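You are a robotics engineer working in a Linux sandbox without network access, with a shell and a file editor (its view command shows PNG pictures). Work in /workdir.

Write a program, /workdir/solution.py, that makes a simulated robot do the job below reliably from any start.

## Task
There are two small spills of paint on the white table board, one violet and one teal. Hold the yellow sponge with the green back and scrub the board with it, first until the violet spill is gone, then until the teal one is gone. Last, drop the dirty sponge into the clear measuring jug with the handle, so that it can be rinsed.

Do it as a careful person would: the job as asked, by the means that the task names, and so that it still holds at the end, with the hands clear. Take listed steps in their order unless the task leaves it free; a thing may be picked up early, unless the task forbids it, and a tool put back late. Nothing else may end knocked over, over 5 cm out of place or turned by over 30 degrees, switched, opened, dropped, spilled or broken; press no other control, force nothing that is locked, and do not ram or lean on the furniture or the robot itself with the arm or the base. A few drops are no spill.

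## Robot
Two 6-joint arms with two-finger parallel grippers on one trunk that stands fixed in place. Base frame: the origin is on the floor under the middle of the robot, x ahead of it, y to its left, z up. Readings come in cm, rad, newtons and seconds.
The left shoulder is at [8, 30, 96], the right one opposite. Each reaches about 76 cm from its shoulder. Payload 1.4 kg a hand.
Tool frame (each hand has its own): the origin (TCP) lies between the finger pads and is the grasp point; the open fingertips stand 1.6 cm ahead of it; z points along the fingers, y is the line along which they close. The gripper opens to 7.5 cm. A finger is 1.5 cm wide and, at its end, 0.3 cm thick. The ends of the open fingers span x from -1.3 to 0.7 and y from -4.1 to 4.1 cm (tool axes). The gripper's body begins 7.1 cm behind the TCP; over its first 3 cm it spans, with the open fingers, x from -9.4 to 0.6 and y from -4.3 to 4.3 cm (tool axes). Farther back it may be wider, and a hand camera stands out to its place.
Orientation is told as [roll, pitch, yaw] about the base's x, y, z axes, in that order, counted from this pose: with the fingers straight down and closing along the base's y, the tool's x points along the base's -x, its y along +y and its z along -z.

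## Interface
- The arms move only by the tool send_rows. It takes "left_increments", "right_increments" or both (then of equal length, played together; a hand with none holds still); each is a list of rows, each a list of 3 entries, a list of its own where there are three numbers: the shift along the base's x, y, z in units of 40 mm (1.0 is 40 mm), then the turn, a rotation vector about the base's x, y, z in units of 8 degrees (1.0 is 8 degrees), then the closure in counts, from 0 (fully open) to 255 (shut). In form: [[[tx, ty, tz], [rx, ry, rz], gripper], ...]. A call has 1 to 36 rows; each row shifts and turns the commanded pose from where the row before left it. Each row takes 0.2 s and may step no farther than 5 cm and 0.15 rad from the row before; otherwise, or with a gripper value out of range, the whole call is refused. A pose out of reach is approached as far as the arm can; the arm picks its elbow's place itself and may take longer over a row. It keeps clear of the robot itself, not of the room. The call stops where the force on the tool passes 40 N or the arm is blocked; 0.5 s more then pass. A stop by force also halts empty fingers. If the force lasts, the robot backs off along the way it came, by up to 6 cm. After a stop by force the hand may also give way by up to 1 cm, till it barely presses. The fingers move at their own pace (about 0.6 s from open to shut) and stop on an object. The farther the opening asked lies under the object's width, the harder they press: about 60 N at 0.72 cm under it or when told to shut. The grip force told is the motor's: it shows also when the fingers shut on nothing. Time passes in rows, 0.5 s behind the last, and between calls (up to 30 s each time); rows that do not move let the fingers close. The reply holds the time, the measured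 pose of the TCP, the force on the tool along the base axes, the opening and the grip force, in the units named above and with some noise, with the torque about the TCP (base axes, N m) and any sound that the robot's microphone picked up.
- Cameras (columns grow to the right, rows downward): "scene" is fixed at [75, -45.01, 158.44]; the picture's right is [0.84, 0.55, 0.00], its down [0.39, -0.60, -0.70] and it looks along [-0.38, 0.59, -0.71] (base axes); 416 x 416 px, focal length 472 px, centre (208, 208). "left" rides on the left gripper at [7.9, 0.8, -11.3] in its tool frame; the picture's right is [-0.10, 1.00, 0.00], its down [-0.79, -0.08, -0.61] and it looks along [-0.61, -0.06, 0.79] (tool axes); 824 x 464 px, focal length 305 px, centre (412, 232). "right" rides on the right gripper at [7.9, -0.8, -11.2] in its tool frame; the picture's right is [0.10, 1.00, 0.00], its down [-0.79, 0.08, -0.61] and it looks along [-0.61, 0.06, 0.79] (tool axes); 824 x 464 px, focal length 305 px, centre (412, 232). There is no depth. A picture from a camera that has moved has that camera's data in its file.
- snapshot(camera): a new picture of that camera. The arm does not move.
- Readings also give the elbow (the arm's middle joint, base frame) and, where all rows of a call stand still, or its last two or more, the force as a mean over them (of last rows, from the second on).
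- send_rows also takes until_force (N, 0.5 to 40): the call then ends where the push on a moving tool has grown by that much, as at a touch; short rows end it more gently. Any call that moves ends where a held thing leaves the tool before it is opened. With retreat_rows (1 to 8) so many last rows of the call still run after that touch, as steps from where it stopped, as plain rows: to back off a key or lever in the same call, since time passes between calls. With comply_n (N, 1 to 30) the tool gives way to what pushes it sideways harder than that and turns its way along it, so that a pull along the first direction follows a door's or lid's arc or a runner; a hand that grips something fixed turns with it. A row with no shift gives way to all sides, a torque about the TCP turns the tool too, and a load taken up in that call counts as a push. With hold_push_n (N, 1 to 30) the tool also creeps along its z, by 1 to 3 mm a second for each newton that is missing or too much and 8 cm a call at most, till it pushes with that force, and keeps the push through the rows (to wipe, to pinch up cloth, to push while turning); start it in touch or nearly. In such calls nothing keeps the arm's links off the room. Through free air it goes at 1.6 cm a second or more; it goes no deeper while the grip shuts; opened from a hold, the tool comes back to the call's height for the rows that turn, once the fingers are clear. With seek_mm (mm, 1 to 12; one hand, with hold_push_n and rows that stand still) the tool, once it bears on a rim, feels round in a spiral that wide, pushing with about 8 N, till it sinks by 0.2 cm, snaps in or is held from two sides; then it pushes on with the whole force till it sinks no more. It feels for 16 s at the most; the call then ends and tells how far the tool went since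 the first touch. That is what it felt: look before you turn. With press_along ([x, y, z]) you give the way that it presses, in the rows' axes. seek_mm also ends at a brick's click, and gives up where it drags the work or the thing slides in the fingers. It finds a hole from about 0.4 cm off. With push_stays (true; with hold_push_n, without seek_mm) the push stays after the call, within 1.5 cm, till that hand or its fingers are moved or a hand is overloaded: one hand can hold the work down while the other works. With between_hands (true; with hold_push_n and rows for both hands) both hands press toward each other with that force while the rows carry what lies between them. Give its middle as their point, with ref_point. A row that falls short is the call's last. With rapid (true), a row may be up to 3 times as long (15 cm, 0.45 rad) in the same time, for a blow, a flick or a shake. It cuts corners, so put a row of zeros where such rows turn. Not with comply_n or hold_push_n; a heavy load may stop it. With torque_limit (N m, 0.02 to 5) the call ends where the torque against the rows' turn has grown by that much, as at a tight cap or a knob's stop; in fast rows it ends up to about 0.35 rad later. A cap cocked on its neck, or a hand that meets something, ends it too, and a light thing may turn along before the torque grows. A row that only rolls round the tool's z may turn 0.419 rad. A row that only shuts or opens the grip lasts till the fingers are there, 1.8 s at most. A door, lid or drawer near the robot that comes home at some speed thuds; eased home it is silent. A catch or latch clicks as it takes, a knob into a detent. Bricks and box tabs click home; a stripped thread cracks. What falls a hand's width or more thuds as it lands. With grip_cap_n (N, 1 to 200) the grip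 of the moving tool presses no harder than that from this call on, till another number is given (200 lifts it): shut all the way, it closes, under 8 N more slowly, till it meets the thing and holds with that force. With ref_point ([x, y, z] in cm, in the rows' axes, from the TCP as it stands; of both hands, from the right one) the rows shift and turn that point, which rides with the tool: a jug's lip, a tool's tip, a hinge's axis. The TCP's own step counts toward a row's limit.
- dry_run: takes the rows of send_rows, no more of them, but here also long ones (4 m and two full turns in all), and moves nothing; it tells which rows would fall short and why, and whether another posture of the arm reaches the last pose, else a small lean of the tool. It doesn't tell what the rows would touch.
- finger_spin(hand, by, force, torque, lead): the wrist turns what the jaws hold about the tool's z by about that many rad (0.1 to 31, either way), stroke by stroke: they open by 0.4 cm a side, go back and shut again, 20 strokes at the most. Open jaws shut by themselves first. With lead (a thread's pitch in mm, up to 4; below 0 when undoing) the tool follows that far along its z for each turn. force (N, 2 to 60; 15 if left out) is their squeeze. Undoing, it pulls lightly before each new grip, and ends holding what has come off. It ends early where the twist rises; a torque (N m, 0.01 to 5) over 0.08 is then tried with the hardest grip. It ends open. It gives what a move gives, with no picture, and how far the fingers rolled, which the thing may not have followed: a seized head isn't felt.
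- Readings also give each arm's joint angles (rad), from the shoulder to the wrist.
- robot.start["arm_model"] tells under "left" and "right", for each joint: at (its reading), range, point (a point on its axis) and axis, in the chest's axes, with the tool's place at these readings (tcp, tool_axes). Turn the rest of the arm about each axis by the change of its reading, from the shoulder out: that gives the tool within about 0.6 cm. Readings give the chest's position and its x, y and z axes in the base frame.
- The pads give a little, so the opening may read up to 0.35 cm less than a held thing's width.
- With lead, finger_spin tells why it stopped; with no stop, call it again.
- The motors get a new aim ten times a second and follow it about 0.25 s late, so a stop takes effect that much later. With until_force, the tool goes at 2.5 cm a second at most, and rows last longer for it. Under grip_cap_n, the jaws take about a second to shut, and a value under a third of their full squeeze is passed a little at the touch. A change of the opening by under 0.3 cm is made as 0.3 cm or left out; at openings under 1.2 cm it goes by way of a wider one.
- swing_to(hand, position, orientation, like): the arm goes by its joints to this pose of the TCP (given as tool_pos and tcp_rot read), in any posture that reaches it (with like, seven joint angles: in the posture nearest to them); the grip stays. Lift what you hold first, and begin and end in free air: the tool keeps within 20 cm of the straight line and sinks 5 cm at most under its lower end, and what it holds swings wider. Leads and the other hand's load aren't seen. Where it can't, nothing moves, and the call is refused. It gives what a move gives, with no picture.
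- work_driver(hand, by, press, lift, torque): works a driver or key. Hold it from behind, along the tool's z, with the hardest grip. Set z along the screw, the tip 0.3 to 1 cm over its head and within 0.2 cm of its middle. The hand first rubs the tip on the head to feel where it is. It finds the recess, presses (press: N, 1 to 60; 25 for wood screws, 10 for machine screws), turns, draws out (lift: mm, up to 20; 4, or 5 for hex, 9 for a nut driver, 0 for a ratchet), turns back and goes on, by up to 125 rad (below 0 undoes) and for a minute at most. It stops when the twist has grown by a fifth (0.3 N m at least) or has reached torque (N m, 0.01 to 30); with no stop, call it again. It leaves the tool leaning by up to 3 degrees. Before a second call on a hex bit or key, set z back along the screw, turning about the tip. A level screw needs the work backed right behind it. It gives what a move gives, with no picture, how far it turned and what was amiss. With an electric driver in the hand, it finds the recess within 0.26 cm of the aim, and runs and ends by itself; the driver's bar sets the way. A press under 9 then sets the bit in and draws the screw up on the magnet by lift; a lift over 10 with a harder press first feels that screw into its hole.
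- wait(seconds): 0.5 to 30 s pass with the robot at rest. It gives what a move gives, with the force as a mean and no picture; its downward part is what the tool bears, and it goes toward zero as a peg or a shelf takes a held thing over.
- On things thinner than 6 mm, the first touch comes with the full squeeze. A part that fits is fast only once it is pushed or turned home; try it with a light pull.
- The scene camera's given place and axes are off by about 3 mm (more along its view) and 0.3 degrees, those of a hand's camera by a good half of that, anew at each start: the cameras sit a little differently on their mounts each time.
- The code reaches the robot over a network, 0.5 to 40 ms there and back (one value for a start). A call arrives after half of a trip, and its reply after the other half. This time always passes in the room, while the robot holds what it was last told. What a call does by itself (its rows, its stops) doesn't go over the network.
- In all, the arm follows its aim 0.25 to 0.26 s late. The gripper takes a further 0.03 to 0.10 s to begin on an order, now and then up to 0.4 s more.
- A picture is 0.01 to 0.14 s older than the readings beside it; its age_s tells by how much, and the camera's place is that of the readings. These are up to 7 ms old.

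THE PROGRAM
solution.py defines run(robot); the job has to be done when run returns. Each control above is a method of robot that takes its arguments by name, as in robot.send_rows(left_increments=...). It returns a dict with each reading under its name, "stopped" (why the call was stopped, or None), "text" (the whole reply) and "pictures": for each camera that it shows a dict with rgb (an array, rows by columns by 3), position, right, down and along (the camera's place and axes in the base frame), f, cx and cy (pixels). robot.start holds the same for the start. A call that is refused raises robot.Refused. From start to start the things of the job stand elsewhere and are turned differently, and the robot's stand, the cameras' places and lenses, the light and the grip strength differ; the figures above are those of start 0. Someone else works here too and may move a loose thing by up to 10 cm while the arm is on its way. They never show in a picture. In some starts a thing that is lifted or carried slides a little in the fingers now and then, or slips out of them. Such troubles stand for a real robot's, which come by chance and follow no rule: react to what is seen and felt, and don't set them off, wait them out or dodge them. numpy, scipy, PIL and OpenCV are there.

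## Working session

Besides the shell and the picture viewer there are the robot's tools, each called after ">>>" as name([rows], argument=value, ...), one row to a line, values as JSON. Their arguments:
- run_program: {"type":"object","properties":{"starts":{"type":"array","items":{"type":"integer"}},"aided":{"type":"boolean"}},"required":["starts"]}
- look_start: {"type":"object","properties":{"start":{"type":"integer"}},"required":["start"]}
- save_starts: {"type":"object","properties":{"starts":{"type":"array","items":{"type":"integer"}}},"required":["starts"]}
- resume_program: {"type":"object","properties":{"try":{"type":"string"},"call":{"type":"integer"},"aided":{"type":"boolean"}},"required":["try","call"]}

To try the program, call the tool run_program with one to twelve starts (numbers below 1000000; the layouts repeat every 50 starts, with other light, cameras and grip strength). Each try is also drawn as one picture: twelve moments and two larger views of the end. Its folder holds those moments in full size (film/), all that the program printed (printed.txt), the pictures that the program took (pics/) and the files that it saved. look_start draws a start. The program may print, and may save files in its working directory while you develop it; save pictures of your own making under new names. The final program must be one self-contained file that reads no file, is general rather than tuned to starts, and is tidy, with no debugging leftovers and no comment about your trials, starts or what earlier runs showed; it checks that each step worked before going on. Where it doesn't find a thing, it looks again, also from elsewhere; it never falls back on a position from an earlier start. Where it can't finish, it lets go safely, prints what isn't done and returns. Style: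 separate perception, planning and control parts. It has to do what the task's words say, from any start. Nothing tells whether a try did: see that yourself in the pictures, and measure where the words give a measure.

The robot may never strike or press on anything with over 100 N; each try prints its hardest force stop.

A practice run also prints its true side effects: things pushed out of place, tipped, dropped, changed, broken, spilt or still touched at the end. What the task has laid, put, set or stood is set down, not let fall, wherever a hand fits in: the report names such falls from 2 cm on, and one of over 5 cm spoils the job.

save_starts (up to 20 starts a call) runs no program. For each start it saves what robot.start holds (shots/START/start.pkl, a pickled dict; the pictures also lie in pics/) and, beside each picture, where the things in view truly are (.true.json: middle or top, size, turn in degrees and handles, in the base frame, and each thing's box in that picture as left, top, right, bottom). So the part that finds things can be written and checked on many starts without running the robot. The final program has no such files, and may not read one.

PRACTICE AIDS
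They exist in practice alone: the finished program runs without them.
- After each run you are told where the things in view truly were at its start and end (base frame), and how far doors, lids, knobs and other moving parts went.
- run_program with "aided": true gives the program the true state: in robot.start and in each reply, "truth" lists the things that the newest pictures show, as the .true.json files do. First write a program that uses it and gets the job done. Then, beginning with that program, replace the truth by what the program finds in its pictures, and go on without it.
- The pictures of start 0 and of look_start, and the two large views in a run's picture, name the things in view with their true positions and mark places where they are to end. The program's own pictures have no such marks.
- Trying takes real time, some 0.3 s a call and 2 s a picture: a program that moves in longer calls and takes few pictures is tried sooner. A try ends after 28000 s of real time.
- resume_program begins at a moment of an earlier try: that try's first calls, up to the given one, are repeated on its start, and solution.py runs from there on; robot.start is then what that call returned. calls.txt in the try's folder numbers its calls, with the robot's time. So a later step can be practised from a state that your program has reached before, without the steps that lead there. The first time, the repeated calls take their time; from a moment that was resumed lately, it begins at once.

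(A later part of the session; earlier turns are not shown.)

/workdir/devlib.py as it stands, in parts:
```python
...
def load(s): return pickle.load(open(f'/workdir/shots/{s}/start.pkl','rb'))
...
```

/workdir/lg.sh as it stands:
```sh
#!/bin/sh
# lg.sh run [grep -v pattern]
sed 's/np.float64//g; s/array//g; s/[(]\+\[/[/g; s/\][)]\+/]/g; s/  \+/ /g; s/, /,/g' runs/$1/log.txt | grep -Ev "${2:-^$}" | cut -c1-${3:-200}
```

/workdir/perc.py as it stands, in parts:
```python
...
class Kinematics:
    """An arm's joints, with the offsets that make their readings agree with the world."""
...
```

>>> run_program(starts=[604,727,725,720,713,722,726,728,729,730,721,723], aided=true)

```text
start 604: the program ran to its end; ended at 578 s after 417 calls; force stops 0; side effects: sponge on the floor; picture: runs/029_start604/film.png
truly, at the start (base frame, cm): sponge middle [47.6, -8.8, 77.6]; measuring jug middle [47.2, 12.9, 83.2], turned -118.0 degrees; paper towel middle [68.8, 34.0, 76.0], its own corners [[49.1, 32.5, 76.1], [70.3, 14.4, 76.0], [88.4, 35.6, 76.0], [67.2, 53.7, 76.1]], 100% lying open; spirit level middle [70.4, -15.9, 78.6], turned -45.0 degrees; cream grip mat middle [30.3, 61.4, 76.2], turned -35.0 degrees; paint tray middle [26.5, 61.9, 81.1], turned to 0.0 degrees (shut 0.0, open 360.0); dial middle [78.5, 10.6, 80.8], turned to 0.0 degrees (shut 0.0, open 355.0); timer middle [78.5, 10.6, 77.7], turned -45.0 degrees
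truly, at the end (base frame, cm): measuring jug middle [47.2, 12.9, 83.2], turned -118.0 degrees; wet bloom painting middle [31.5, 63.5, 83.6], turned -70.0 degrees; paint tray middle [26.5, 61.9, 81.1], turned to 0.0 degrees (shut 0.0, open 360.0); cream grip mat middle [30.3, 61.4, 76.2], turned -35.0 degrees
truly, parts that move: paint tray turns from 0 (shut) to 360 (open) degrees: 0 at the start, 0 to 0 on the way, 0 at the end; dial turns from 0 (shut) to 355 (open) degrees: 0 at the start, 0 to 0 on the way, 0 at the end
Setback: the sponge is not properly in the hand
Setback: the right arm does not get to its pose
Setback: cannot find the sponge
Setback: cannot find the sponge
Setback: cannot find the sponge
Setback: cannot find the sponge
Setback: cannot find the sponge
Setback: cannot find the sponge
Setback: cannot find the sponge
Setback: cannot find the sponge
Setback: cannot find the sponge
Setback: cannot find the sponge
Setback: cannot find the sponge
Setback: cannot find the sponge
Setback: cannot find the sponge
Setback: cannot find the sponge
Not done: the teal spill is not seen to be gone; the sponge is not seen in the jug.

start 727: the program ran to its end; ended at 342 s after 204 calls; force stops 0; side effects: none; picture: runs/029_start727/film.png
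truly, at the start (base frame, cm): sponge middle [24.2, -38.4, 77.6]; measuring jug middle [47.9, -16.3, 83.2], turned -22.0 degrees; spirit level middle [43.5, -56.0, 78.6], turned -90.0 degrees; paint tray middle [67.5, 30.0, 81.1], turned to 0.0 degrees (shut 0.0, open 360.0); turntable middle [67.2, 29.9, 77.9], turned -90.0 degrees; dial middle [68.0, -43.0, 80.8], turned to 0.0 degrees (shut 0.0, open 355.0); cream grip mat middle [69.8, 27.0, 76.2], turned -80.0 degrees; wet bloom painting middle [72.2, 27.7, 83.6], turned -115.0 degrees; timer middle [68.0, -43.0, 77.7], turned -90.0 degrees; flat brush middle [54.0, -63.0, 76.8], turned -90.0 degrees; magenta-tipped stir stick middle [56.5, 63.5, 76.1], turned -4.0 degrees; paper towel middle [77.7, -19.6, 76.0], its own corners [[62.7, -6.7, 76.1], [64.9, -34.6, 76.0], [92.7, -32.4, 76.0], [90.5, -4.6, 76.1]], 100% lying open; violet-tipped stir stick middle [57.0, 66.5, 76.1], turned 2.0 degrees; black-tipped stir stick middle [56.0, 69.7, 76.1], turned -1.0 degrees
truly, at the end (base frame, cm): sponge middle [46.7, -15.7, 80.9]; measuring jug middle [47.9, -16.3, 83.2], turned -22.0 degrees; spirit level middle [43.5, -56.0, 78.6], turned -90.0 degrees
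truly, parts that move: paint tray turns from 0 (shut) to 360 (open) degrees: 0 at the start, 0 to 0 on the way, 0 at the end; dial turns from 0 (shut) to 355 (open) degrees: 0 at the start, 0 to 0 on the way, 0 at the end; blower switch slides from 0 (shut) to 14 (open) mm: 0 at the start, 0 to 0 on the way, 0 at the end; gas knob of the torch turns from 0 (shut) to 90 (open) degrees: 0 at the start, 0 to 0 on the way, 0 at the end
Setback: the sponge is not properly in the hand
Both spills are gone and the sponge is in the jug.

start 725: the program ran to its end; ended at 270 s after 166 calls; force stops 0; side effects: none; picture: runs/029_start725/film.png
truly, at the start (base frame, cm): sponge middle [30.8, -4.0, 77.6]; measuring jug middle [62.9, 17.2, 83.2], turned -118.0 degrees; spirit level middle [53.5, -21.0, 78.6], turned -90.0 degrees; cup of varnish middle [52.0, -48.0, 79.6], turned -90.0 degrees; flat brush middle [64.0, -28.0, 76.8], turned -90.0 degrees; jug of pouring medium middle [72.0, -46.0, 83.3], turned -90.0 degrees; blower switch middle [82.0, -26.9, 81.4], slid to 0.0 (shut 0.0, open 1.4); paint blower middle [80.5, -24.1, 78.5], turned -62.0 degrees; dial middle [78.0, -8.0, 80.8], turned to 0.0 degrees (shut 0.0, open 355.0)
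truly, at the end (base frame, cm): sponge middle [63.7, 19.3, 81.1]; measuring jug middle [62.9, 17.2, 83.2], turned -118.0 degrees; cup of varnish middle [52.0, -48.0, 79.6], turned -90.0 degrees; spirit level middle [53.5, -21.0, 78.6], turned -90.0 degrees; medium pump middle [70.1, -46.0, 93.9], slid to -0.0 (shut 0.0, open 1.3)
truly, parts that move: blower switch slides from 0 (shut) to 14 (open) mm: 0 at the start, 0 to 0 on the way, 0 at the end; dial turns from 0 (shut) to 355 (open) degrees: 0 at the start, 0 to 0 on the way, 0 at the end; medium pump slides from 0 (shut) to 13 (open) mm: -0 at the start, -0 to -0 on the way, -0 at the end; gas knob of the torch turns from 0 (shut) to 90 (open) degrees: 0 at the start, 0 to 0 on the way, 0 at the end; igniter of the torch slides from 0 (shut) to 4 (open) mm: -0 at the start, -0 to -0 on the way, -0 at the end
Both spills are gone and the sponge is in the jug.

start 720: the program ran to its end; ended at 208 s after 130 calls; force stops 0; side effects: none; picture: runs/029_start720/film.png
truly, at the start (base frame, cm): sponge middle [30.1, -1.9, 77.6]; measuring jug middle [56.7, 17.7, 83.2], turned -111.0 degrees; spirit level middle [53.5, -21.0, 78.6], turned -90.0 degrees; cup of varnish middle [52.0, -48.0, 79.6], turned -90.0 degrees; flat brush middle [64.0, -28.0, 76.8], turned -90.0 degrees; jug of pouring medium middle [72.0, -46.0, 83.3], turned -90.0 degrees; paint blower middle [80.5, -24.1, 78.5], turned -62.0 degrees; dial middle [78.0, -8.0, 80.8], turned to 0.0 degrees (shut 0.0, open 355.0)
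truly, at the end (base frame, cm): sponge middle [56.3, 18.9, 81.3]; measuring jug middle [56.7, 17.7, 83.2], turned -111.0 degrees; cup of varnish middle [52.0, -48.0, 79.6], turned -90.0 degrees; spirit level middle [53.5, -21.0, 78.6], turned -90.0 degrees; medium pump middle [70.1, -46.0, 93.9], slid to -0.0 (shut 0.0, open 1.3)
truly, parts that move: dial turns from 0 (shut) to 355 (open) degrees: 0 at the start, 0 to 0 on the way, 0 at the end; medium pump slides from 0 (shut) to 13 (open) mm: -0 at the start, -0 to -0 on the way, -0 at the end; blower switch slides from 0 (shut) to 14 (open) mm: 0 at the start, 0 to 0 on the way, 0 at the end; gas knob of the torch turns from 0 (shut) to 90 (open) degrees: 0 at the start, 0 to 0 on the way, 0 at the end; igniter of the torch slides from 0 (shut) to 4 (open) mm: -0 at the start, -0 to -0 on the way, -0 at the end
Both spills are gone and the sponge is in the jug.

start 713: the program ran to its end; ended at 228 s after 153 calls; force stops 0; side effects: none; picture: runs/029_start713/film.png
truly, at the start (base frame, cm): sponge middle [45.6, -8.6, 77.6]; measuring jug middle [50.3, 20.4, 83.2], turned -136.0 degrees; paper towel middle [68.8, 41.1, 76.0], its own corners [[49.1, 39.6, 76.1], [70.3, 21.4, 76.0], [88.4, 42.7, 76.0], [67.2, 60.8, 76.1]], 100% lying open; spirit level middle [70.4, -8.8, 78.6], turned -45.0 degrees; cream grip mat middle [30.3, 68.5, 76.2], turned -35.0 degrees; paint tray middle [26.5, 69.0, 81.1], turned to 0.0 degrees (shut 0.0, open 360.0); dial middle [78.5, 17.7, 80.8], turned to 0.0 degrees (shut 0.0, open 355.0); timer middle [78.5, 17.7, 77.7], turned -45.0 degrees
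truly, at the end (base frame, cm): sponge middle [50.4, 20.8, 81.1]; measuring jug middle [50.4, 20.4, 83.2], turned -137.0 degrees; wet bloom painting middle [31.5, 70.6, 83.6], turned -70.0 degrees; paint tray middle [26.5, 69.0, 81.1], turned to 0.0 degrees (shut 0.0, open 360.0); cream grip mat middle [30.3, 68.5, 76.2], turned -35.0 degrees
truly, parts that move: paint tray turns from 0 (shut) to 360 (open) degrees: 0 at the start, 0 to 0 on the way, 0 at the end; dial turns from 0 (shut) to 355 (open) degrees: 0 at the start, 0 to 0 on the way, 0 at the end; medium pump slides from 0 (shut) to 13 (open) mm: -0 at the start, -0 to -0 on the way, -0 at the end; gas knob of the torch turns from 0 (shut) to 90 (open) degrees: 0 at the start, 0 to 0 on the way, 0 at the end; igniter of the torch slides from 0 (shut) to 4 (open) mm: -0 at the start, -0 to -0 on the way, -0 at the end; spray cleaner trigger turns from 0 (shut) to 20 (open) degrees: -0 at the start, -0 to -0 on the way, -0 at the end
Setback: the sponge is not properly in the hand
Both spills are gone and the sponge is in the jug.

start 722: the program ran to its end; ended at 232 s after 151 calls; force stops 0; side effects: none; picture: runs/029_start722/film.png
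truly, at the start (base frame, cm): sponge middle [48.7, -17.3, 77.6]; measuring jug middle [49.0, 9.2, 83.2], turned 127.0 degrees; wet bloom painting middle [35.0, 60.0, 83.6], turned -70.0 degrees; paint tray middle [30.0, 58.4, 81.1], turned to 0.0 degrees (shut 0.0, open 360.0); cream grip mat middle [33.8, 57.9, 76.2], turned -35.0 degrees; paper towel middle [72.3, 30.5, 76.0], its own corners [[52.6, 29.0, 76.1], [73.9, 10.8, 76.0], [92.0, 32.1, 76.0], [70.8, 50.2, 76.1]], 100% lying open; spirit level middle [73.9, -19.4, 78.6], turned -45.0 degrees
truly, at the end (base frame, cm): sponge middle [49.9, 7.7, 81.1]; measuring jug middle [49.0, 9.2, 83.2], turned 127.0 degrees; wet bloom painting middle [35.0, 60.0, 83.6], turned -70.0 degrees; paint tray middle [30.0, 58.4, 81.1], turned to 0.0 degrees (shut 0.0, open 360.0); turntable middle [29.9, 58.1, 77.9], turned -45.0 degrees; cream grip mat middle [33.8, 57.9, 76.2], turned -35.0 degrees
truly, parts that move: paint tray turns from 0 (shut) to 360 (open) degrees: 0 at the start, 0 to 0 on the way, 0 at the end; dial turns from 0 (shut) to 355 (open) degrees: 0 at the start, 0 to 0 on the way, 0 at the end; medium pump slides from 0 (shut) to 13 (open) mm: -0 at the start, -0 to -0 on the way, -0 at the end; gas knob of the torch turns from 0 (shut) to 90 (open) degrees: 0 at the start, 0 to 0 on the way, 0 at the end; igniter of the torch slides from 0 (shut) to 4 (open) mm: -0 at the start, -0 to -0 on the way, -0 at the end
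Setback: the sponge is not properly in the hand
Both spills are gone and the sponge is in the jug.

start 726: the program ran to its end; ended at 214 s after 137 calls; force stops 0; side effects: none; picture: runs/029_start726/film.png
truly, at the start (base frame, cm): sponge middle [46.8, -11.0, 77.6]; measuring jug middle [56.3, 13.6, 83.2], turned 126.0 degrees; paper towel middle [72.3, 37.6, 76.0], its own corners [[52.6, 36.0, 76.1], [73.9, 17.9, 76.0], [92.0, 39.1, 76.0], [70.8, 57.2, 76.1]], 100% lying open; paint tray middle [30.0, 65.5, 81.1], turned to 0.0 degrees (shut 0.0, open 360.0); cream grip mat middle [33.8, 65.0, 76.2], turned -35.0 degrees; spirit level middle [73.9, -12.4, 78.6], turned -45.0 degrees
truly, at the end (base frame, cm): sponge middle [57.4, 12.5, 80.9]; measuring jug middle [56.3, 13.6, 83.2], turned 126.0 degrees; wet bloom painting middle [35.0, 67.0, 83.6], turned -70.0 degrees; paint tray middle [30.0, 65.5, 81.1], turned to 0.0 degrees (shut 0.0, open 360.0); turntable middle [29.9, 65.1, 77.9], turned -45.0 degrees; cream grip mat middle [33.8, 65.0, 76.2], turned -35.0 degrees
truly, parts that move: paint tray turns from 0 (shut) to 360 (open) degrees: 0 at the start, 0 to 0 on the way, 0 at the end; dial turns from 0 (shut) to 355 (open) degrees: 0 at the start, 0 to 0 on the way, 0 at the end; medium pump slides from 0 (shut) to 13 (open) mm: -0 at the start, -0 to -0 on the way, -0 at the end; gas knob of the torch turns from 0 (shut) to 90 (open) degrees: 0 at the start, 0 to 0 on the way, 0 at the end; igniter of the torch slides from 0 (shut) to 4 (open) mm: -0 at the start, -0 to -0 on the way, -0 at the end; spray cleaner trigger turns from 0 (shut) to 20 (open) degrees: -0 at the start, -0 to -0 on the way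, -0 at the end
Both spills are gone and the sponge is in the jug.

start 728: the program ran to its end; ended at 247 s after 162 calls; force stops 0; side effects: none; picture: runs/029_start728/film.png
truly, at the start (base frame, cm): sponge middle [49.1, -14.0, 77.6]; measuring jug middle [56.7, 24.2, 83.2], turned -20.0 degrees; paper towel middle [75.8, 41.1, 76.0], its own corners [[56.2, 39.6, 76.1], [77.4, 21.4, 76.0], [95.5, 42.7, 76.0], [74.3, 60.8, 76.1]], 100% lying open; paint tray middle [33.6, 69.0, 81.1], turned to 0.0 degrees (shut 0.0, open 360.0); cream grip mat middle [37.3, 68.5, 76.2], turned -35.0 degrees; spirit level middle [77.4, -8.8, 78.6], turned -45.0 degrees
truly, at the end (base frame, cm): sponge middle [54.1, 23.0, 81.1]; measuring jug middle [56.7, 24.2, 83.2], turned -20.0 degrees; paint tray middle [33.6, 69.0, 81.1], turned to 0.0 degrees (shut 0.0, open 360.0); wet bloom painting middle [38.5, 70.6, 83.6], turned -70.0 degrees; turntable middle [33.4, 68.7, 77.9], turned -45.0 degrees; cream grip mat middle [37.3, 68.5, 76.2], turned -35.0 degrees
truly, parts that move: paint tray turns from 0 (shut) to 360 (open) degrees: 0 at the start, 0 to 0 on the way, 0 at the end; dial turns from 0 (shut) to 355 (open) degrees: 0 at the start, 0 to 0 on the way, 0 at the end; gas knob of the torch turns from 0 (shut) to 90 (open) degrees: 0 at the start, 0 to 0 on the way, 0 at the end; igniter of the torch slides from 0 (shut) to 4 (open) mm: -0 at the start, -0 to -0 on the way, -0 at the end
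Setback: the sponge is not properly in the hand
Both spills are gone and the sponge is in the jug.

start 729: the program ran to its end; ended at 228 s after 144 calls; force stops 0; side effects: none; picture: runs/029_start729/film.png
truly, at the start (base frame, cm): sponge middle [49.4, -10.7, 77.6]; measuring jug middle [46.2, 15.4, 83.2], turned 144.0 degrees; paper towel middle [72.3, 37.6, 76.0], its own corners [[52.6, 36.0, 76.1], [73.9, 17.9, 76.0], [92.0, 39.1, 76.0], [70.8, 57.2, 76.1]], 100% lying open; paint tray middle [30.0, 65.5, 81.1], turned to 0.0 degrees (shut 0.0, open 360.0); cream grip mat middle [33.8, 65.0, 76.2], turned -35.0 degrees; wet bloom painting middle [35.0, 67.0, 83.6], turned -70.0 degrees; spirit level middle [73.9, -12.4, 78.6], turned -45.0 degrees
truly, at the end (base frame, cm): sponge middle [47.9, 14.6, 81.0]; measuring jug middle [46.2, 15.4, 83.2], turned 144.0 degrees; wet bloom painting middle [35.0, 67.0, 83.6], turned -70.0 degrees; paint tray middle [30.0, 65.5, 81.1], turned to 0.0 degrees (shut 0.0, open 360.0); turntable middle [29.9, 65.1, 77.9], turned -45.0 degrees; cream grip mat middle [33.8, 65.0, 76.2], turned -35.0 degrees
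truly, parts that move: paint tray turns from 0 (shut) to 360 (open) degrees: 0 at the start, 0 to 0 on the way, 0 at the end; dial turns from 0 (shut) to 355 (open) degrees: 0 at the start, 0 to 0 on the way, 0 at the end; medium pump slides from 0 (shut) to 13 (open) mm: -0 at the start, -0 to -0 on the way, -0 at the end; gas knob of the torch turns from 0 (shut) to 90 (open) degrees: 0 at the start, 0 to 0 on the way, 0 at the end
Both spills are gone and the sponge is in the jug.

start 730: the program ran to its end; ended at 237 s after 152 calls; force stops 0; side effects: none; picture: runs/029_start730/film.png
truly, at the start (base frame, cm): sponge middle [44.9, -11.5, 77.6]; measuring jug middle [49.7, 15.3, 83.2], turned -58.0 degrees; paper towel middle [72.3, 37.6, 76.0], its own corners [[52.6, 36.0, 76.1], [73.9, 17.9, 76.0], [92.0, 39.1, 76.0], [70.8, 57.2, 76.1]], 100% lying open; paint tray middle [30.0, 65.5, 81.1], turned to 0.0 degrees (shut 0.0, open 360.0); cream grip mat middle [33.8, 65.0, 76.2], turned -35.0 degrees; wet bloom painting middle [35.0, 67.0, 83.6], turned -70.0 degrees; spirit level middle [73.9, -12.4, 78.6], turned -45.0 degrees
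truly, at the end (base frame, cm): sponge middle [48.9, 16.8, 81.1]; measuring jug middle [49.7, 15.3, 83.2], turned -58.0 degrees; wet bloom painting middle [35.0, 67.0, 83.6], turned -70.0 degrees; paint tray middle [30.0, 65.5, 81.1], turned to 0.0 degrees (shut 0.0, open 360.0); turntable middle [29.9, 65.1, 77.9], turned -45.0 degrees; cream grip mat middle [33.8, 65.0, 76.2], turned -35.0 degrees
truly, parts that move: paint tray turns from 0 (shut) to 360 (open) degrees: 0 at the start, 0 to 0 on the way, 0 at the end; dial turns from 0 (shut) to 355 (open) degrees: 0 at the start, 0 to 0 on the way, 0 at the end; gas knob of the torch turns from 0 (shut) to 90 (open) degrees: 0 at the start, 0 to 0 on the way, 0 at the end
Setback: the sponge is not properly in the hand
Both spills are gone and the sponge is in the jug.

start 721: the program ran to its end; ended at 247 s after 163 calls; force stops 0; side effects: none; picture: runs/029_start721/film.png
truly, at the start (base frame, cm): sponge middle [49.1, -12.3, 77.6]; measuring jug middle [62.6, 14.7, 83.2], turned -38.0 degrees; paper towel middle [72.3, 37.6, 76.0], its own corners [[52.6, 36.0, 76.1], [73.9, 17.9, 76.0], [92.0, 39.1, 76.0], [70.8, 57.2, 76.1]], 100% lying open; paint tray middle [30.0, 65.5, 81.1], turned to 0.0 degrees (shut 0.0, open 360.0); cream grip mat middle [33.8, 65.0, 76.2], turned -35.0 degrees; spirit level middle [73.9, -12.4, 78.6], turned -45.0 degrees
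truly, at the end (base frame, cm): sponge middle [60.9, 14.8, 81.1]; measuring jug middle [62.6, 14.7, 83.2], turned -38.0 degrees; wet bloom painting middle [35.0, 67.0, 83.6], turned -70.0 degrees; paint tray middle [30.0, 65.5, 81.1], turned to 0.0 degrees (shut 0.0, open 360.0); cream grip mat middle [33.8, 65.0, 76.2], turned -35.0 degrees
truly, parts that move: paint tray turns from 0 (shut) to 360 (open) degrees: 0 at the start, 0 to 0 on the way, 0 at the end; dial turns from 0 (shut) to 355 (open) degrees: 0 at the start, 0 to 0 on the way, 0 at the end; gas knob of the torch turns from 0 (shut) to 90 (open) degrees: 0 at the start, 0 to 0 on the way, 0 at the end; igniter of the torch slides from 0 (shut) to 4 (open) mm: -0 at the start, -0 to -0 on the way, -0 at the end; spray cleaner trigger turns from 0 (shut) to 20 (open) degrees: -0 at the start, -0 to -0 on the way, -0 at the end
Setback: the sponge is not properly in the hand
Both spills are gone and the sponge is in the jug.

start 723: the program ran to its end; ended at 203 s after 129 calls; force stops 0; side effects: none; picture: runs/029_start723/film.png
truly, at the start (base frame, cm): sponge middle [41.7, -7.6, 77.6]; measuring jug middle [55.7, 18.0, 83.2], turned -141.0 degrees; paper towel middle [68.8, 41.1, 76.0], its own corners [[49.1, 39.6, 76.1], [70.3, 21.4, 76.0], [88.4, 42.7, 76.0], [67.2, 60.8, 76.1]], 100% lying open; spirit level middle [70.4, -8.8, 78.6], turned -45.0 degrees; cream grip mat middle [30.3, 68.5, 76.2], turned -35.0 degrees; paint tray middle [26.5, 69.0, 81.1], turned to 0.0 degrees (shut 0.0, open 360.0); dial middle [78.5, 17.7, 80.8], turned to 0.0 degrees (shut 0.0, open 355.0); timer middle [78.5, 17.7, 77.7], turned -45.0 degrees
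truly, at the end (base frame, cm): sponge middle [57.1, 19.3, 80.9]; measuring jug middle [55.7, 18.0, 83.2], turned -141.0 degrees; wet bloom painting middle [31.5, 70.6, 83.6], turned -70.0 degrees; paint tray middle [26.5, 69.0, 81.1], turned to 0.0 degrees (shut 0.0, open 360.0); cream grip mat middle [30.3, 68.5, 76.2], turned -35.0 degrees
truly, parts that move: paint tray turns from 0 (shut) to 360 (open) degrees: 0 at the start, 0 to 0 on the way, 0 at the end; dial turns from 0 (shut) to 355 (open) degrees: 0 at the start, 0 to 0 on the way, 0 at the end; medium pump slides from 0 (shut) to 13 (open) mm: -0 at the start, -0 to -0 on the way, -0 at the end; gas knob of the torch turns from 0 (shut) to 90 (open) degrees: 0 at the start, 0 to 0 on the way, 0 at the end; igniter of the torch slides from 0 (shut) to 4 (open) mm: -0 at the start, -0 to -0 on the way, -0 at the end; spray cleaner trigger turns from 0 (shut) to 20 (open) degrees: -0 at the start, -0 to -0 on the way, -0 at the end
Both spills are gone and the sponge is in the jug.
```

```bash
cd /workdir; ./lg.sh 029_start604 'calib|track none| jug ' 200 | head -36; for r in 727 725 720 713 722 726 728 729 730 721 723; do echo "=== $r"; ./lg.sh 029_start$r | grep -E 'FAULT|SETBACK|remains' | cut -c1-110; done
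```

```text
 11.4 5 park [[ 30.,-42.,106.],[20.,30.],[ 30.,42.,106.],[-20.,30.]]
 11.4 8 park [[ 30.,-42.,106.],[20.,30.],[ 30.,42.,106.],[-20.,30.]]
 11.4 8 survey rinsing False sponge [47.13,-8.91,77.6 ],[0.,0.,1.] true [47.6 -8.8 77.6] {'violet': [36.41,-1.51],True),'teal': [ 54.72,-22.64],True)}
 43.0 23 park [[ 30.,-42.,106.],[20.,30.],[ 30.,42.,106.],[-20.,30.]]
 43.0 26 park [[ 30.,-42.,106.],[20.,30.],[ 30.,42.,106.],[-20.,30.]]
 43.0 26 survey rinsing False sponge [47.14,-8.91,77.6 ],[0.,0.,1.] true [47.6 -8.8 77.6] {'violet': [36.41,-1.51],True),'teal': [ 54.72,-22.64],True)}
 43.0 26 choose right 2.8 [47.14 -8.91 78.4 ] [84. 30. 0.] shift None clutter 2.3
 62.0 42 closed in err in tool [0.03 0.04 0.06] seen-plan [ 0.05 -0.59 0.31] seen-true [-0.41 -0.7 0.31]
 65.7 45 hold 3.35 7.7 held [0.43 0. 1.36] seen [0.46 0.22 1.74] pitch 29 ag 0.89 21_right est-true [-0.1 -0.41 0.18] tcp [46.93 -9.69 85.37] [83. 29. 3.]
 72.0 48 hold 3.35 8.1 held [0.43 0. 1.36] seen [0.43 0.35 1.78] pitch 29 ag 0.88 22_right est-true [-0.55 0.1 0.38] tcp [ 24.49 -12.43 87.87] [-32. 30. -1.]
 72.0 50 FAULT fall_low
 72.0 50 FAULT fired fall_low 4 14
 77.1 52 SETBACK in check_hold the sponge is not properly in the hand
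 79.3 53 release right [36. -1.82 85.77] [43. 31. -0.]
 84.1 54 park [[ 30.,-42.,106.],[20.,30.],[ 30.,42.,106.],[-20.,30.]]
 84.1 57 park [[ 30.,-42.,106.],[20.,30.],[ 30.,42.,106.],[-20.,30.]]
 84.1 57 survey rinsing False sponge [ 27.76,-10.95,77.6 ],[0.,0.,1.] true [ 28.2 -10.8 77.6] {'violet': [36.41,-1.51],True),'teal': [ 54.72,-22.64],True)}
 84.1 57 choose right 4.0 [ 27.76 -10.95 78.4 ] [ -6. -10. 0.] shift None clutter 17.0
 98.3 69 closed in err in tool [-0. -0.02 0.06] seen-plan [-0.46 0.04 1.05] seen-true [-0.9 -0.11 1.05]
102.2 72 hold 3.25 8.1 held [-0.6 0. 1.82] seen [-0.6 0.16 2.37] pitch -27 ag 0.85 36_right est-true [-0.42 -0.12 0.43] tcp [ 26.91 -10.91 86.64] [ -5. -13. 0.]
105.3 74 hold 3.25 8.3 held [-0.6 0. 1.82] seen [-0.67 0.24 2.48] pitch -28 ag 0.86 37_right est-true [-0.28 -0.19 0.37] tcp [36.59 -1.87 87.17] [-46. -26. 0.]
114.2 85 down [-0.21 0.5 0.46] F [-3.3,-1.2,6.1] [-47. -27. 0.]
114.2 85 spiral [4.5 3.75 3. 3.75 4.5 4.5 4.5 4.5 4.5 4.5 4.5 4.5 ] 1.9
159.5 98 hold 3.25 7.9 held [-0.6 0. 1.82] seen [-0.69 0.22 2.46] pitch -29 ag 0.86 40_right est-true [-0.32 -0.08 0.27] tcp [ 24.35 -12.42 88.13] [-32. 31. -0.]
159.5 100 remains violet [] insight 1.00 ['22_right','23_scene','40_right','41_scene']
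166.1 102 hold 3.25 7.9 held [-0.6 0. 1.82] seen [-0.63 0.08 2.41] pitch -28 ag 0.82 43_right est-true [-0.17 -0.38 0.23] tcp [ 38.94 -24.53 88.63] [108. -26. -0.]
168.8 106 hold 3.25 7.8 held [-0.6 0. 1.82] seen [-0.68 0.13 2.45] pitch -26 ag 0.83 46_right est-true [-0.17 -0.4 0.1 ] tcp [ 53.38 -22.52 86.49] [ 98. -27. -0.]
177.0 116 down [ 0.43 -0.49 0.44] F [-0.9,-0.6,5.6] [ 99. -27. 0.]
177.0 116 spiral [3. 2.25 3. 4.5 4.5 4.5 4.5 4.5 4.5 4.5 4.5 4.5 ] 3.8
221.5 129 hold 3.25 8.1 held [-0.6 0. 1.82] seen [-0.66 0.1 2.53] pitch -26 ag 0.81 49_right est-true [-0.23 -0.08 0.26] tcp [ 38.77 -24.63 88.76] [108. -27. -0.]
221.5 131 remains teal [[ 58.05,-24. ],(0.45)),[ 57.65,-25.12],(0.29))] insight 1.00 ['43_right','44_scene','49_right','50_scene']
221.5 132 SHORT 36 the arm can: row 12 (row 12: joint 6 at its end (1 is at the shoulder); short by 0.7 cm and 0.105 rad)
225.5 133 SHORT 25 the arm can: row 3 (row 3: joint 6 at its end (1 is at the shoulder); short by 0.3 cm and 0.017 rad)
226.9 133 SETBACK in rub the right arm does not get to its pose
226.9 134 SHORT 28 the arm can: row 1 (row 1: joint 6 at its end (1 is at the shoulder); short by 0.7 cm and 0.122 rad)
230.8 135 SHORT 28 the arm can: row 1 (row 1: joint 6 at its end (1 is at the shoulder); short by 0.7 cm and 0.122 rad)
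=== 727
122.6 74 remains violet [[ 30.25,-20.2 ],(0.42)),[ 27.53,-22.23],(0.31)),[ 31.13,-21.44],(0.31))] insight 1.00
182.4 102 remains violet [[ 27.48,-22.25],(0.27))] insight 1.00 ['22_right','23_scene','34_right','35_scene']
237.4 128 remains violet [] insight 1.00 ['22_right','23_scene','40_right','41_scene']
240.6 132 FAULT fall_teal
240.6 132 FAULT fired fall_teal 4 8
243.5 134 SETBACK in check_hold the sponge is not properly in the hand
320.8 184 remains teal [] insight 1.00 ['43_right','44_scene','61_right','62_scene']
=== 725
131.2 79 remains violet [[39.85,6.72],(0.49))] insight 1.00 ['22_left','23_scene','28_left','29_scene']
189.0 110 remains violet [[39.22,7.39],(0.41))] insight 1.00 ['22_left','23_scene','34_left','35_scene']
249.6 144 remains teal [] insight 1.00 ['37_left','38_scene','43_left','44_scene']
249.6 144 FAULT jug
=== 720
 67.8 49 FAULT slide
125.6 78 remains violet [] insight 1.00 ['22_left','23_scene','28_left','29_scene']
188.8 112 remains teal [] insight 1.00 ['31_left','32_scene','37_left','38_scene']
=== 713
118.3 74 remains violet [] insight 1.00 ['22_right','23_scene','28_right','29_scene']
122.2 79 FAULT fall_teal
122.2 79 FAULT fired fall_teal 4 9
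125.2 81 SETBACK in check_hold the sponge is not properly in the hand
206.1 134 remains teal [] insight 1.00 ['31_right','32_scene','49_right','50_scene']
=== 722
124.8 75 remains violet [] insight 1.00 ['22_right','23_scene','28_right','29_scene']
129.3 79 FAULT fall_teal
129.3 79 FAULT fired fall_teal 4 8
132.1 81 SETBACK in check_hold the sponge is not properly in the hand
211.2 132 remains teal [] insight 1.00 ['31_right','32_scene','49_right','50_scene']
=== 726
127.6 82 remains violet [] insight 1.00 ['22_right','23_scene','28_right','29_scene']
189.6 115 remains teal [] insight 1.00 ['31_right','32_scene','37_right','38_scene']
189.6 115 FAULT jug
=== 728
 70.5 53 FAULT fall_low
 70.5 53 FAULT fired fall_low 2 8
 73.4 55 SETBACK in check_hold the sponge is not properly in the hand
160.1 110 remains violet [] insight 1.00 ['22_right','23_scene','40_right','41_scene']
224.5 144 remains teal [] insight 1.00 ['43_right','44_scene','49_right','50_scene']
=== 729
142.5 86 remains violet [] insight 1.00 ['22_right','23_scene','28_right','29_scene']
203.8 121 remains teal [] insight 1.00 ['31_right','32_scene','37_right','38_scene']
203.8 121 FAULT jug
=== 730
122.6 75 remains violet [] insight 1.00 ['22_right','23_scene','28_right','29_scene']
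126.0 79 FAULT fall_teal
126.0 79 FAULT fired fall_teal 6 13
129.9 81 SETBACK in check_hold the sponge is not properly in the hand
213.9 134 remains teal [] insight 1.00 ['31_right','32_scene','49_right','50_scene']
=== 721
120.2 79 remains violet [] insight 1.00 ['22_right','23_scene','28_right','29_scene']
186.9 115 remains teal [] insight 1.00 ['31_right','32_scene','37_right','38_scene']
186.9 115 FAULT fall_high
186.9 115 FAULT fired fall_high 10 23
192.9 117 SETBACK in check_hold the sponge is not properly in the hand
=== 723
 62.1 46 FAULT slide
119.2 75 remains violet [] insight 1.00 ['22_right','23_scene','28_right','29_scene']
178.9 108 remains teal [] insight 1.00 ['31_right','32_scene','37_right','38_scene']
```

View /workdir/runs/029_start604/film.png

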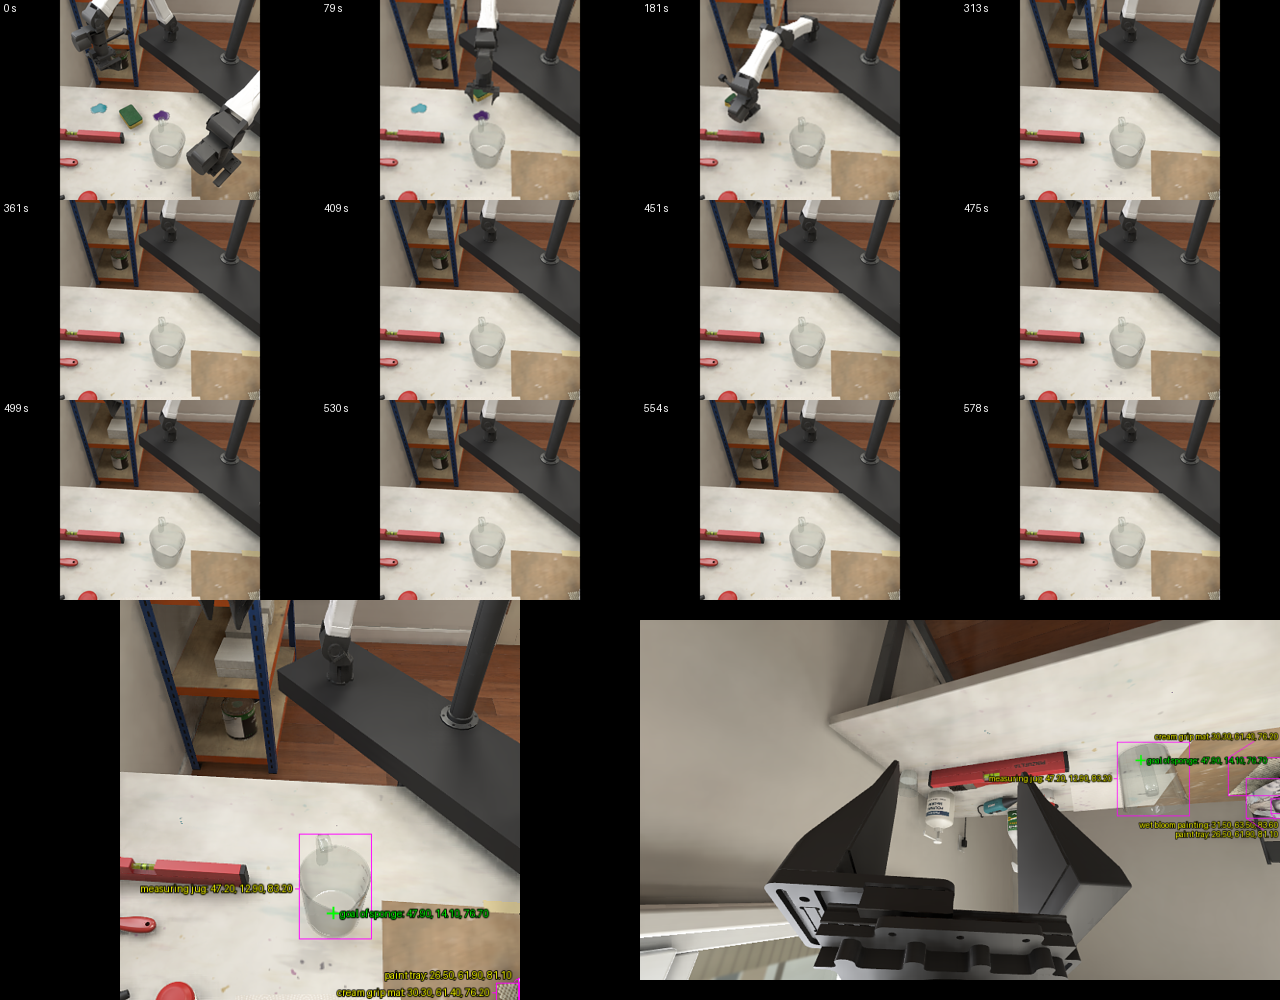

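```bash
cd /workdir && ./lg.sh 029_start604 'calib|track none| jug ' 200 | sed -n 37,44p; cat t_virt.py; python3 - <<'E'
import perc as P
from devlib import *
k=P.Kinematics(load(0),'right'); print(np.degrees(k.limits).round(), np.degrees(k.zeros).round())
E
ls shots | tr '\n' ' '
```

```text
233.7 136 release right [ 26.87 -26.6 91.54] [154. -27. -0.]
239.4 137 park [[ 30.,-42.,106.],[20.,30.],[ 30.,42.,106.],[-20.,30.]]
245.1 142 park [[ 28.,-34.,110.],[40.,30.],[ 28.,34.,110.],[-20.,30.]]
251.9 147 park [[ 28.,-34.,110.],[ 0.,30.],[ 30.,42.,106.],[20.,30.]]
257.3 152 park [[ 30.,-42.,106.],[-20.,30.],[ 28.,34.,110.],[20.,30.]]
257.3 155 SETBACK in survey cannot find the sponge
263.9 157 park [[ 30.,-42.,106.],[20.,30.],[ 30.,42.,106.],[-20.,30.]]
269.8 162 park [[ 28.,-34.,110.],[40.,30.],[ 28.,34.,110.],[-20.,30.]]
import sys,time,types,perc as P
from devlib import *
from multiprocessing import Pool
np.set_printoptions(precision=0,suppress=True,linewidth=170)
def ypt(T): return np.degrees(P.Rotation.from_matrix(T[:3,:3]@np.diag([-1.,1,-1])).as_euler('xyz')[::-1]*[1,-1,1]).round(0)
D0=load(27)
def setup(st,seed):
    rng=np.random.default_rng(seed); a=np.radians(st[2]); R=np.array([[np.cos(a),-np.sin(a)],[np.sin(a),np.cos(a)]]); B=lambda p:(np.array(p,float)-st[:2])@R.T
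    d=dict(D0); J=P.Job(types.SimpleNamespace(start=d))
    while True:
        sp=[rng.uniform(28.5,44.5),rng.uniform(-6.6,6)]; jg=[rng.uniform(54,66),rng.uniform(2,19)]
        if np.linalg.norm(np.subtract(sp,jg))>18 and np.hypot(sp[0]-40,sp[1]-12.8)>10 and np.hypot(jg[0]-53.5,jg[1]+1)>10: break
    J.sponge=P.Sponge(P.pose(P.turn(P.UP*rng.uniform(0,np.pi)),P.on_board(B(sp),1.6)),np.eye(3)); J.sponge_home=J.sponge.centre[:2]
    h=rng.uniform(0,6.28); J.jug=P.Jug(B(jg),h+np.radians([-8,0,8]))
    for c,p in zip(P.COLOURS,((40,12.8),(38,-15.2))): J.chores[c]=P.Chore(P.Spill(B(p),3.7,True))
    J.clutter=B([(x,y) for x in(52,55) for y in np.arange(-41,-0.9,1)])
    J.rig.site=B((40,3)); J.rig.scene_pose=P.pose(np.eye(3),[*B((rng.uniform(70,110),rng.uniform(-30,80))),160])
    for arm,T in zip(J.rig.arms,J.lookouts()[0]):
        q=np.zeros(7); q[arm.kinematics.joints]=arm.kinematics.solve(T); d[arm.side+'_joint angles']=q
    return J
def one(a):
    st,seed=a; J=setup(st,seed); t=time.time()
    plans={arm:J.plan_grasp(arm,J.sponge) for arm in J.rig.arms}; t=time.time()-t
    arm=min(plans,key=lambda k:plans[k].cost); p=plans[arm]; pl=J.planner(arm); o=dict(st=st,seed=seed,arm=arm.side[0],cost=p.cost,t=t,sp=J.sponge.centre[:2],ypt=ypt(p.tool),ncal=len(pl.calibration_poses(J.sponge)),cramped=pl.is_cramped(p))
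    if o['cramped']:
        goal=np.mean([s.centre for s in J.spills],0); dr=P.cheapest(J.planner(k).drag(J.sponge,goal) for k in J.rig.arms); o['drag']=(round(dr.cost),dr.shift[:2]); return o
    held=P.held_in(p.tool,p.sponge); sc=[pl.scrub(held,s.centre) for s in J.spills]; o['scrub']=np.array([x.cost for x in sc]); o['drop']=round(pl.drop(held).cost); ins=[]
    for s in J.spills:
        site=s.centre; ends=[J.sponge_home,J.jug.axis,arm.kinematics.base[:2]]+[x.centre for x in J.spills]
        places=[site+k*P.unit(e-site) for e in ends for k in(12,16,20) if k<np.linalg.norm(e-site)+3]; ins.append(pl.inspection(held,site,places).cost)
    o['insp']=np.array(ins); return o
if __name__=='__main__':
    ST=[(0,0,0),(5,0,0),(5,15,0),(10,20,0),(5,35,0),(10,35,0),(10,40,0),(10,45,0),(15,35,0),(15,45,0),(5,35,45),(5,45,45),(10,40,45),(15,45,45),(15,35,45)]
    N=int(sys.argv[1]); R=Pool(4).map(one,[(s,k) for s in ST for k in range(N)],1)
    for s in ST:
        r=[o for o in R if o['st']==s]; print(s,''.join(o['arm'] for o in r),'cost',np.array([o['cost'] for o in r]),'tilt',np.array([o['ypt'][1] for o in r]),'cal',min(o['ncal'] for o in r),'t %.1f'%max(o['t'] for o in r))
    for o in R:
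        if o['cramped'] or o['cost']>30 or o['ncal']<5 or o['insp'].max()>8: print({k:v for k,v in o.items() if k not in('t','cost')}.__repr__().replace('array','').replace("'",'').replace('np.','').replace('  ',' '))
[[-148.  173.]
 [ -88.  118.]
 [  25.  175.]
 [ -88.   88.]
 [   2.  178.]
 [-118.  118.]] [-0. 90. 14. 76. 90. -0.]
0 1 10 11 12 125 127 13 14 15 16 17 177 18 19 2 20 200 201 202 203 204 205 206 207 208 209 21 210 211 212 213 214 215 216 217 218 219 22 23 24 25 250 251 252 253 254 255 256 257 258 259 26 260 261 262 263 264 265 266 267 268 269 27 28 29 3 30 31 4 5 6 7 75 77 8 9 
```

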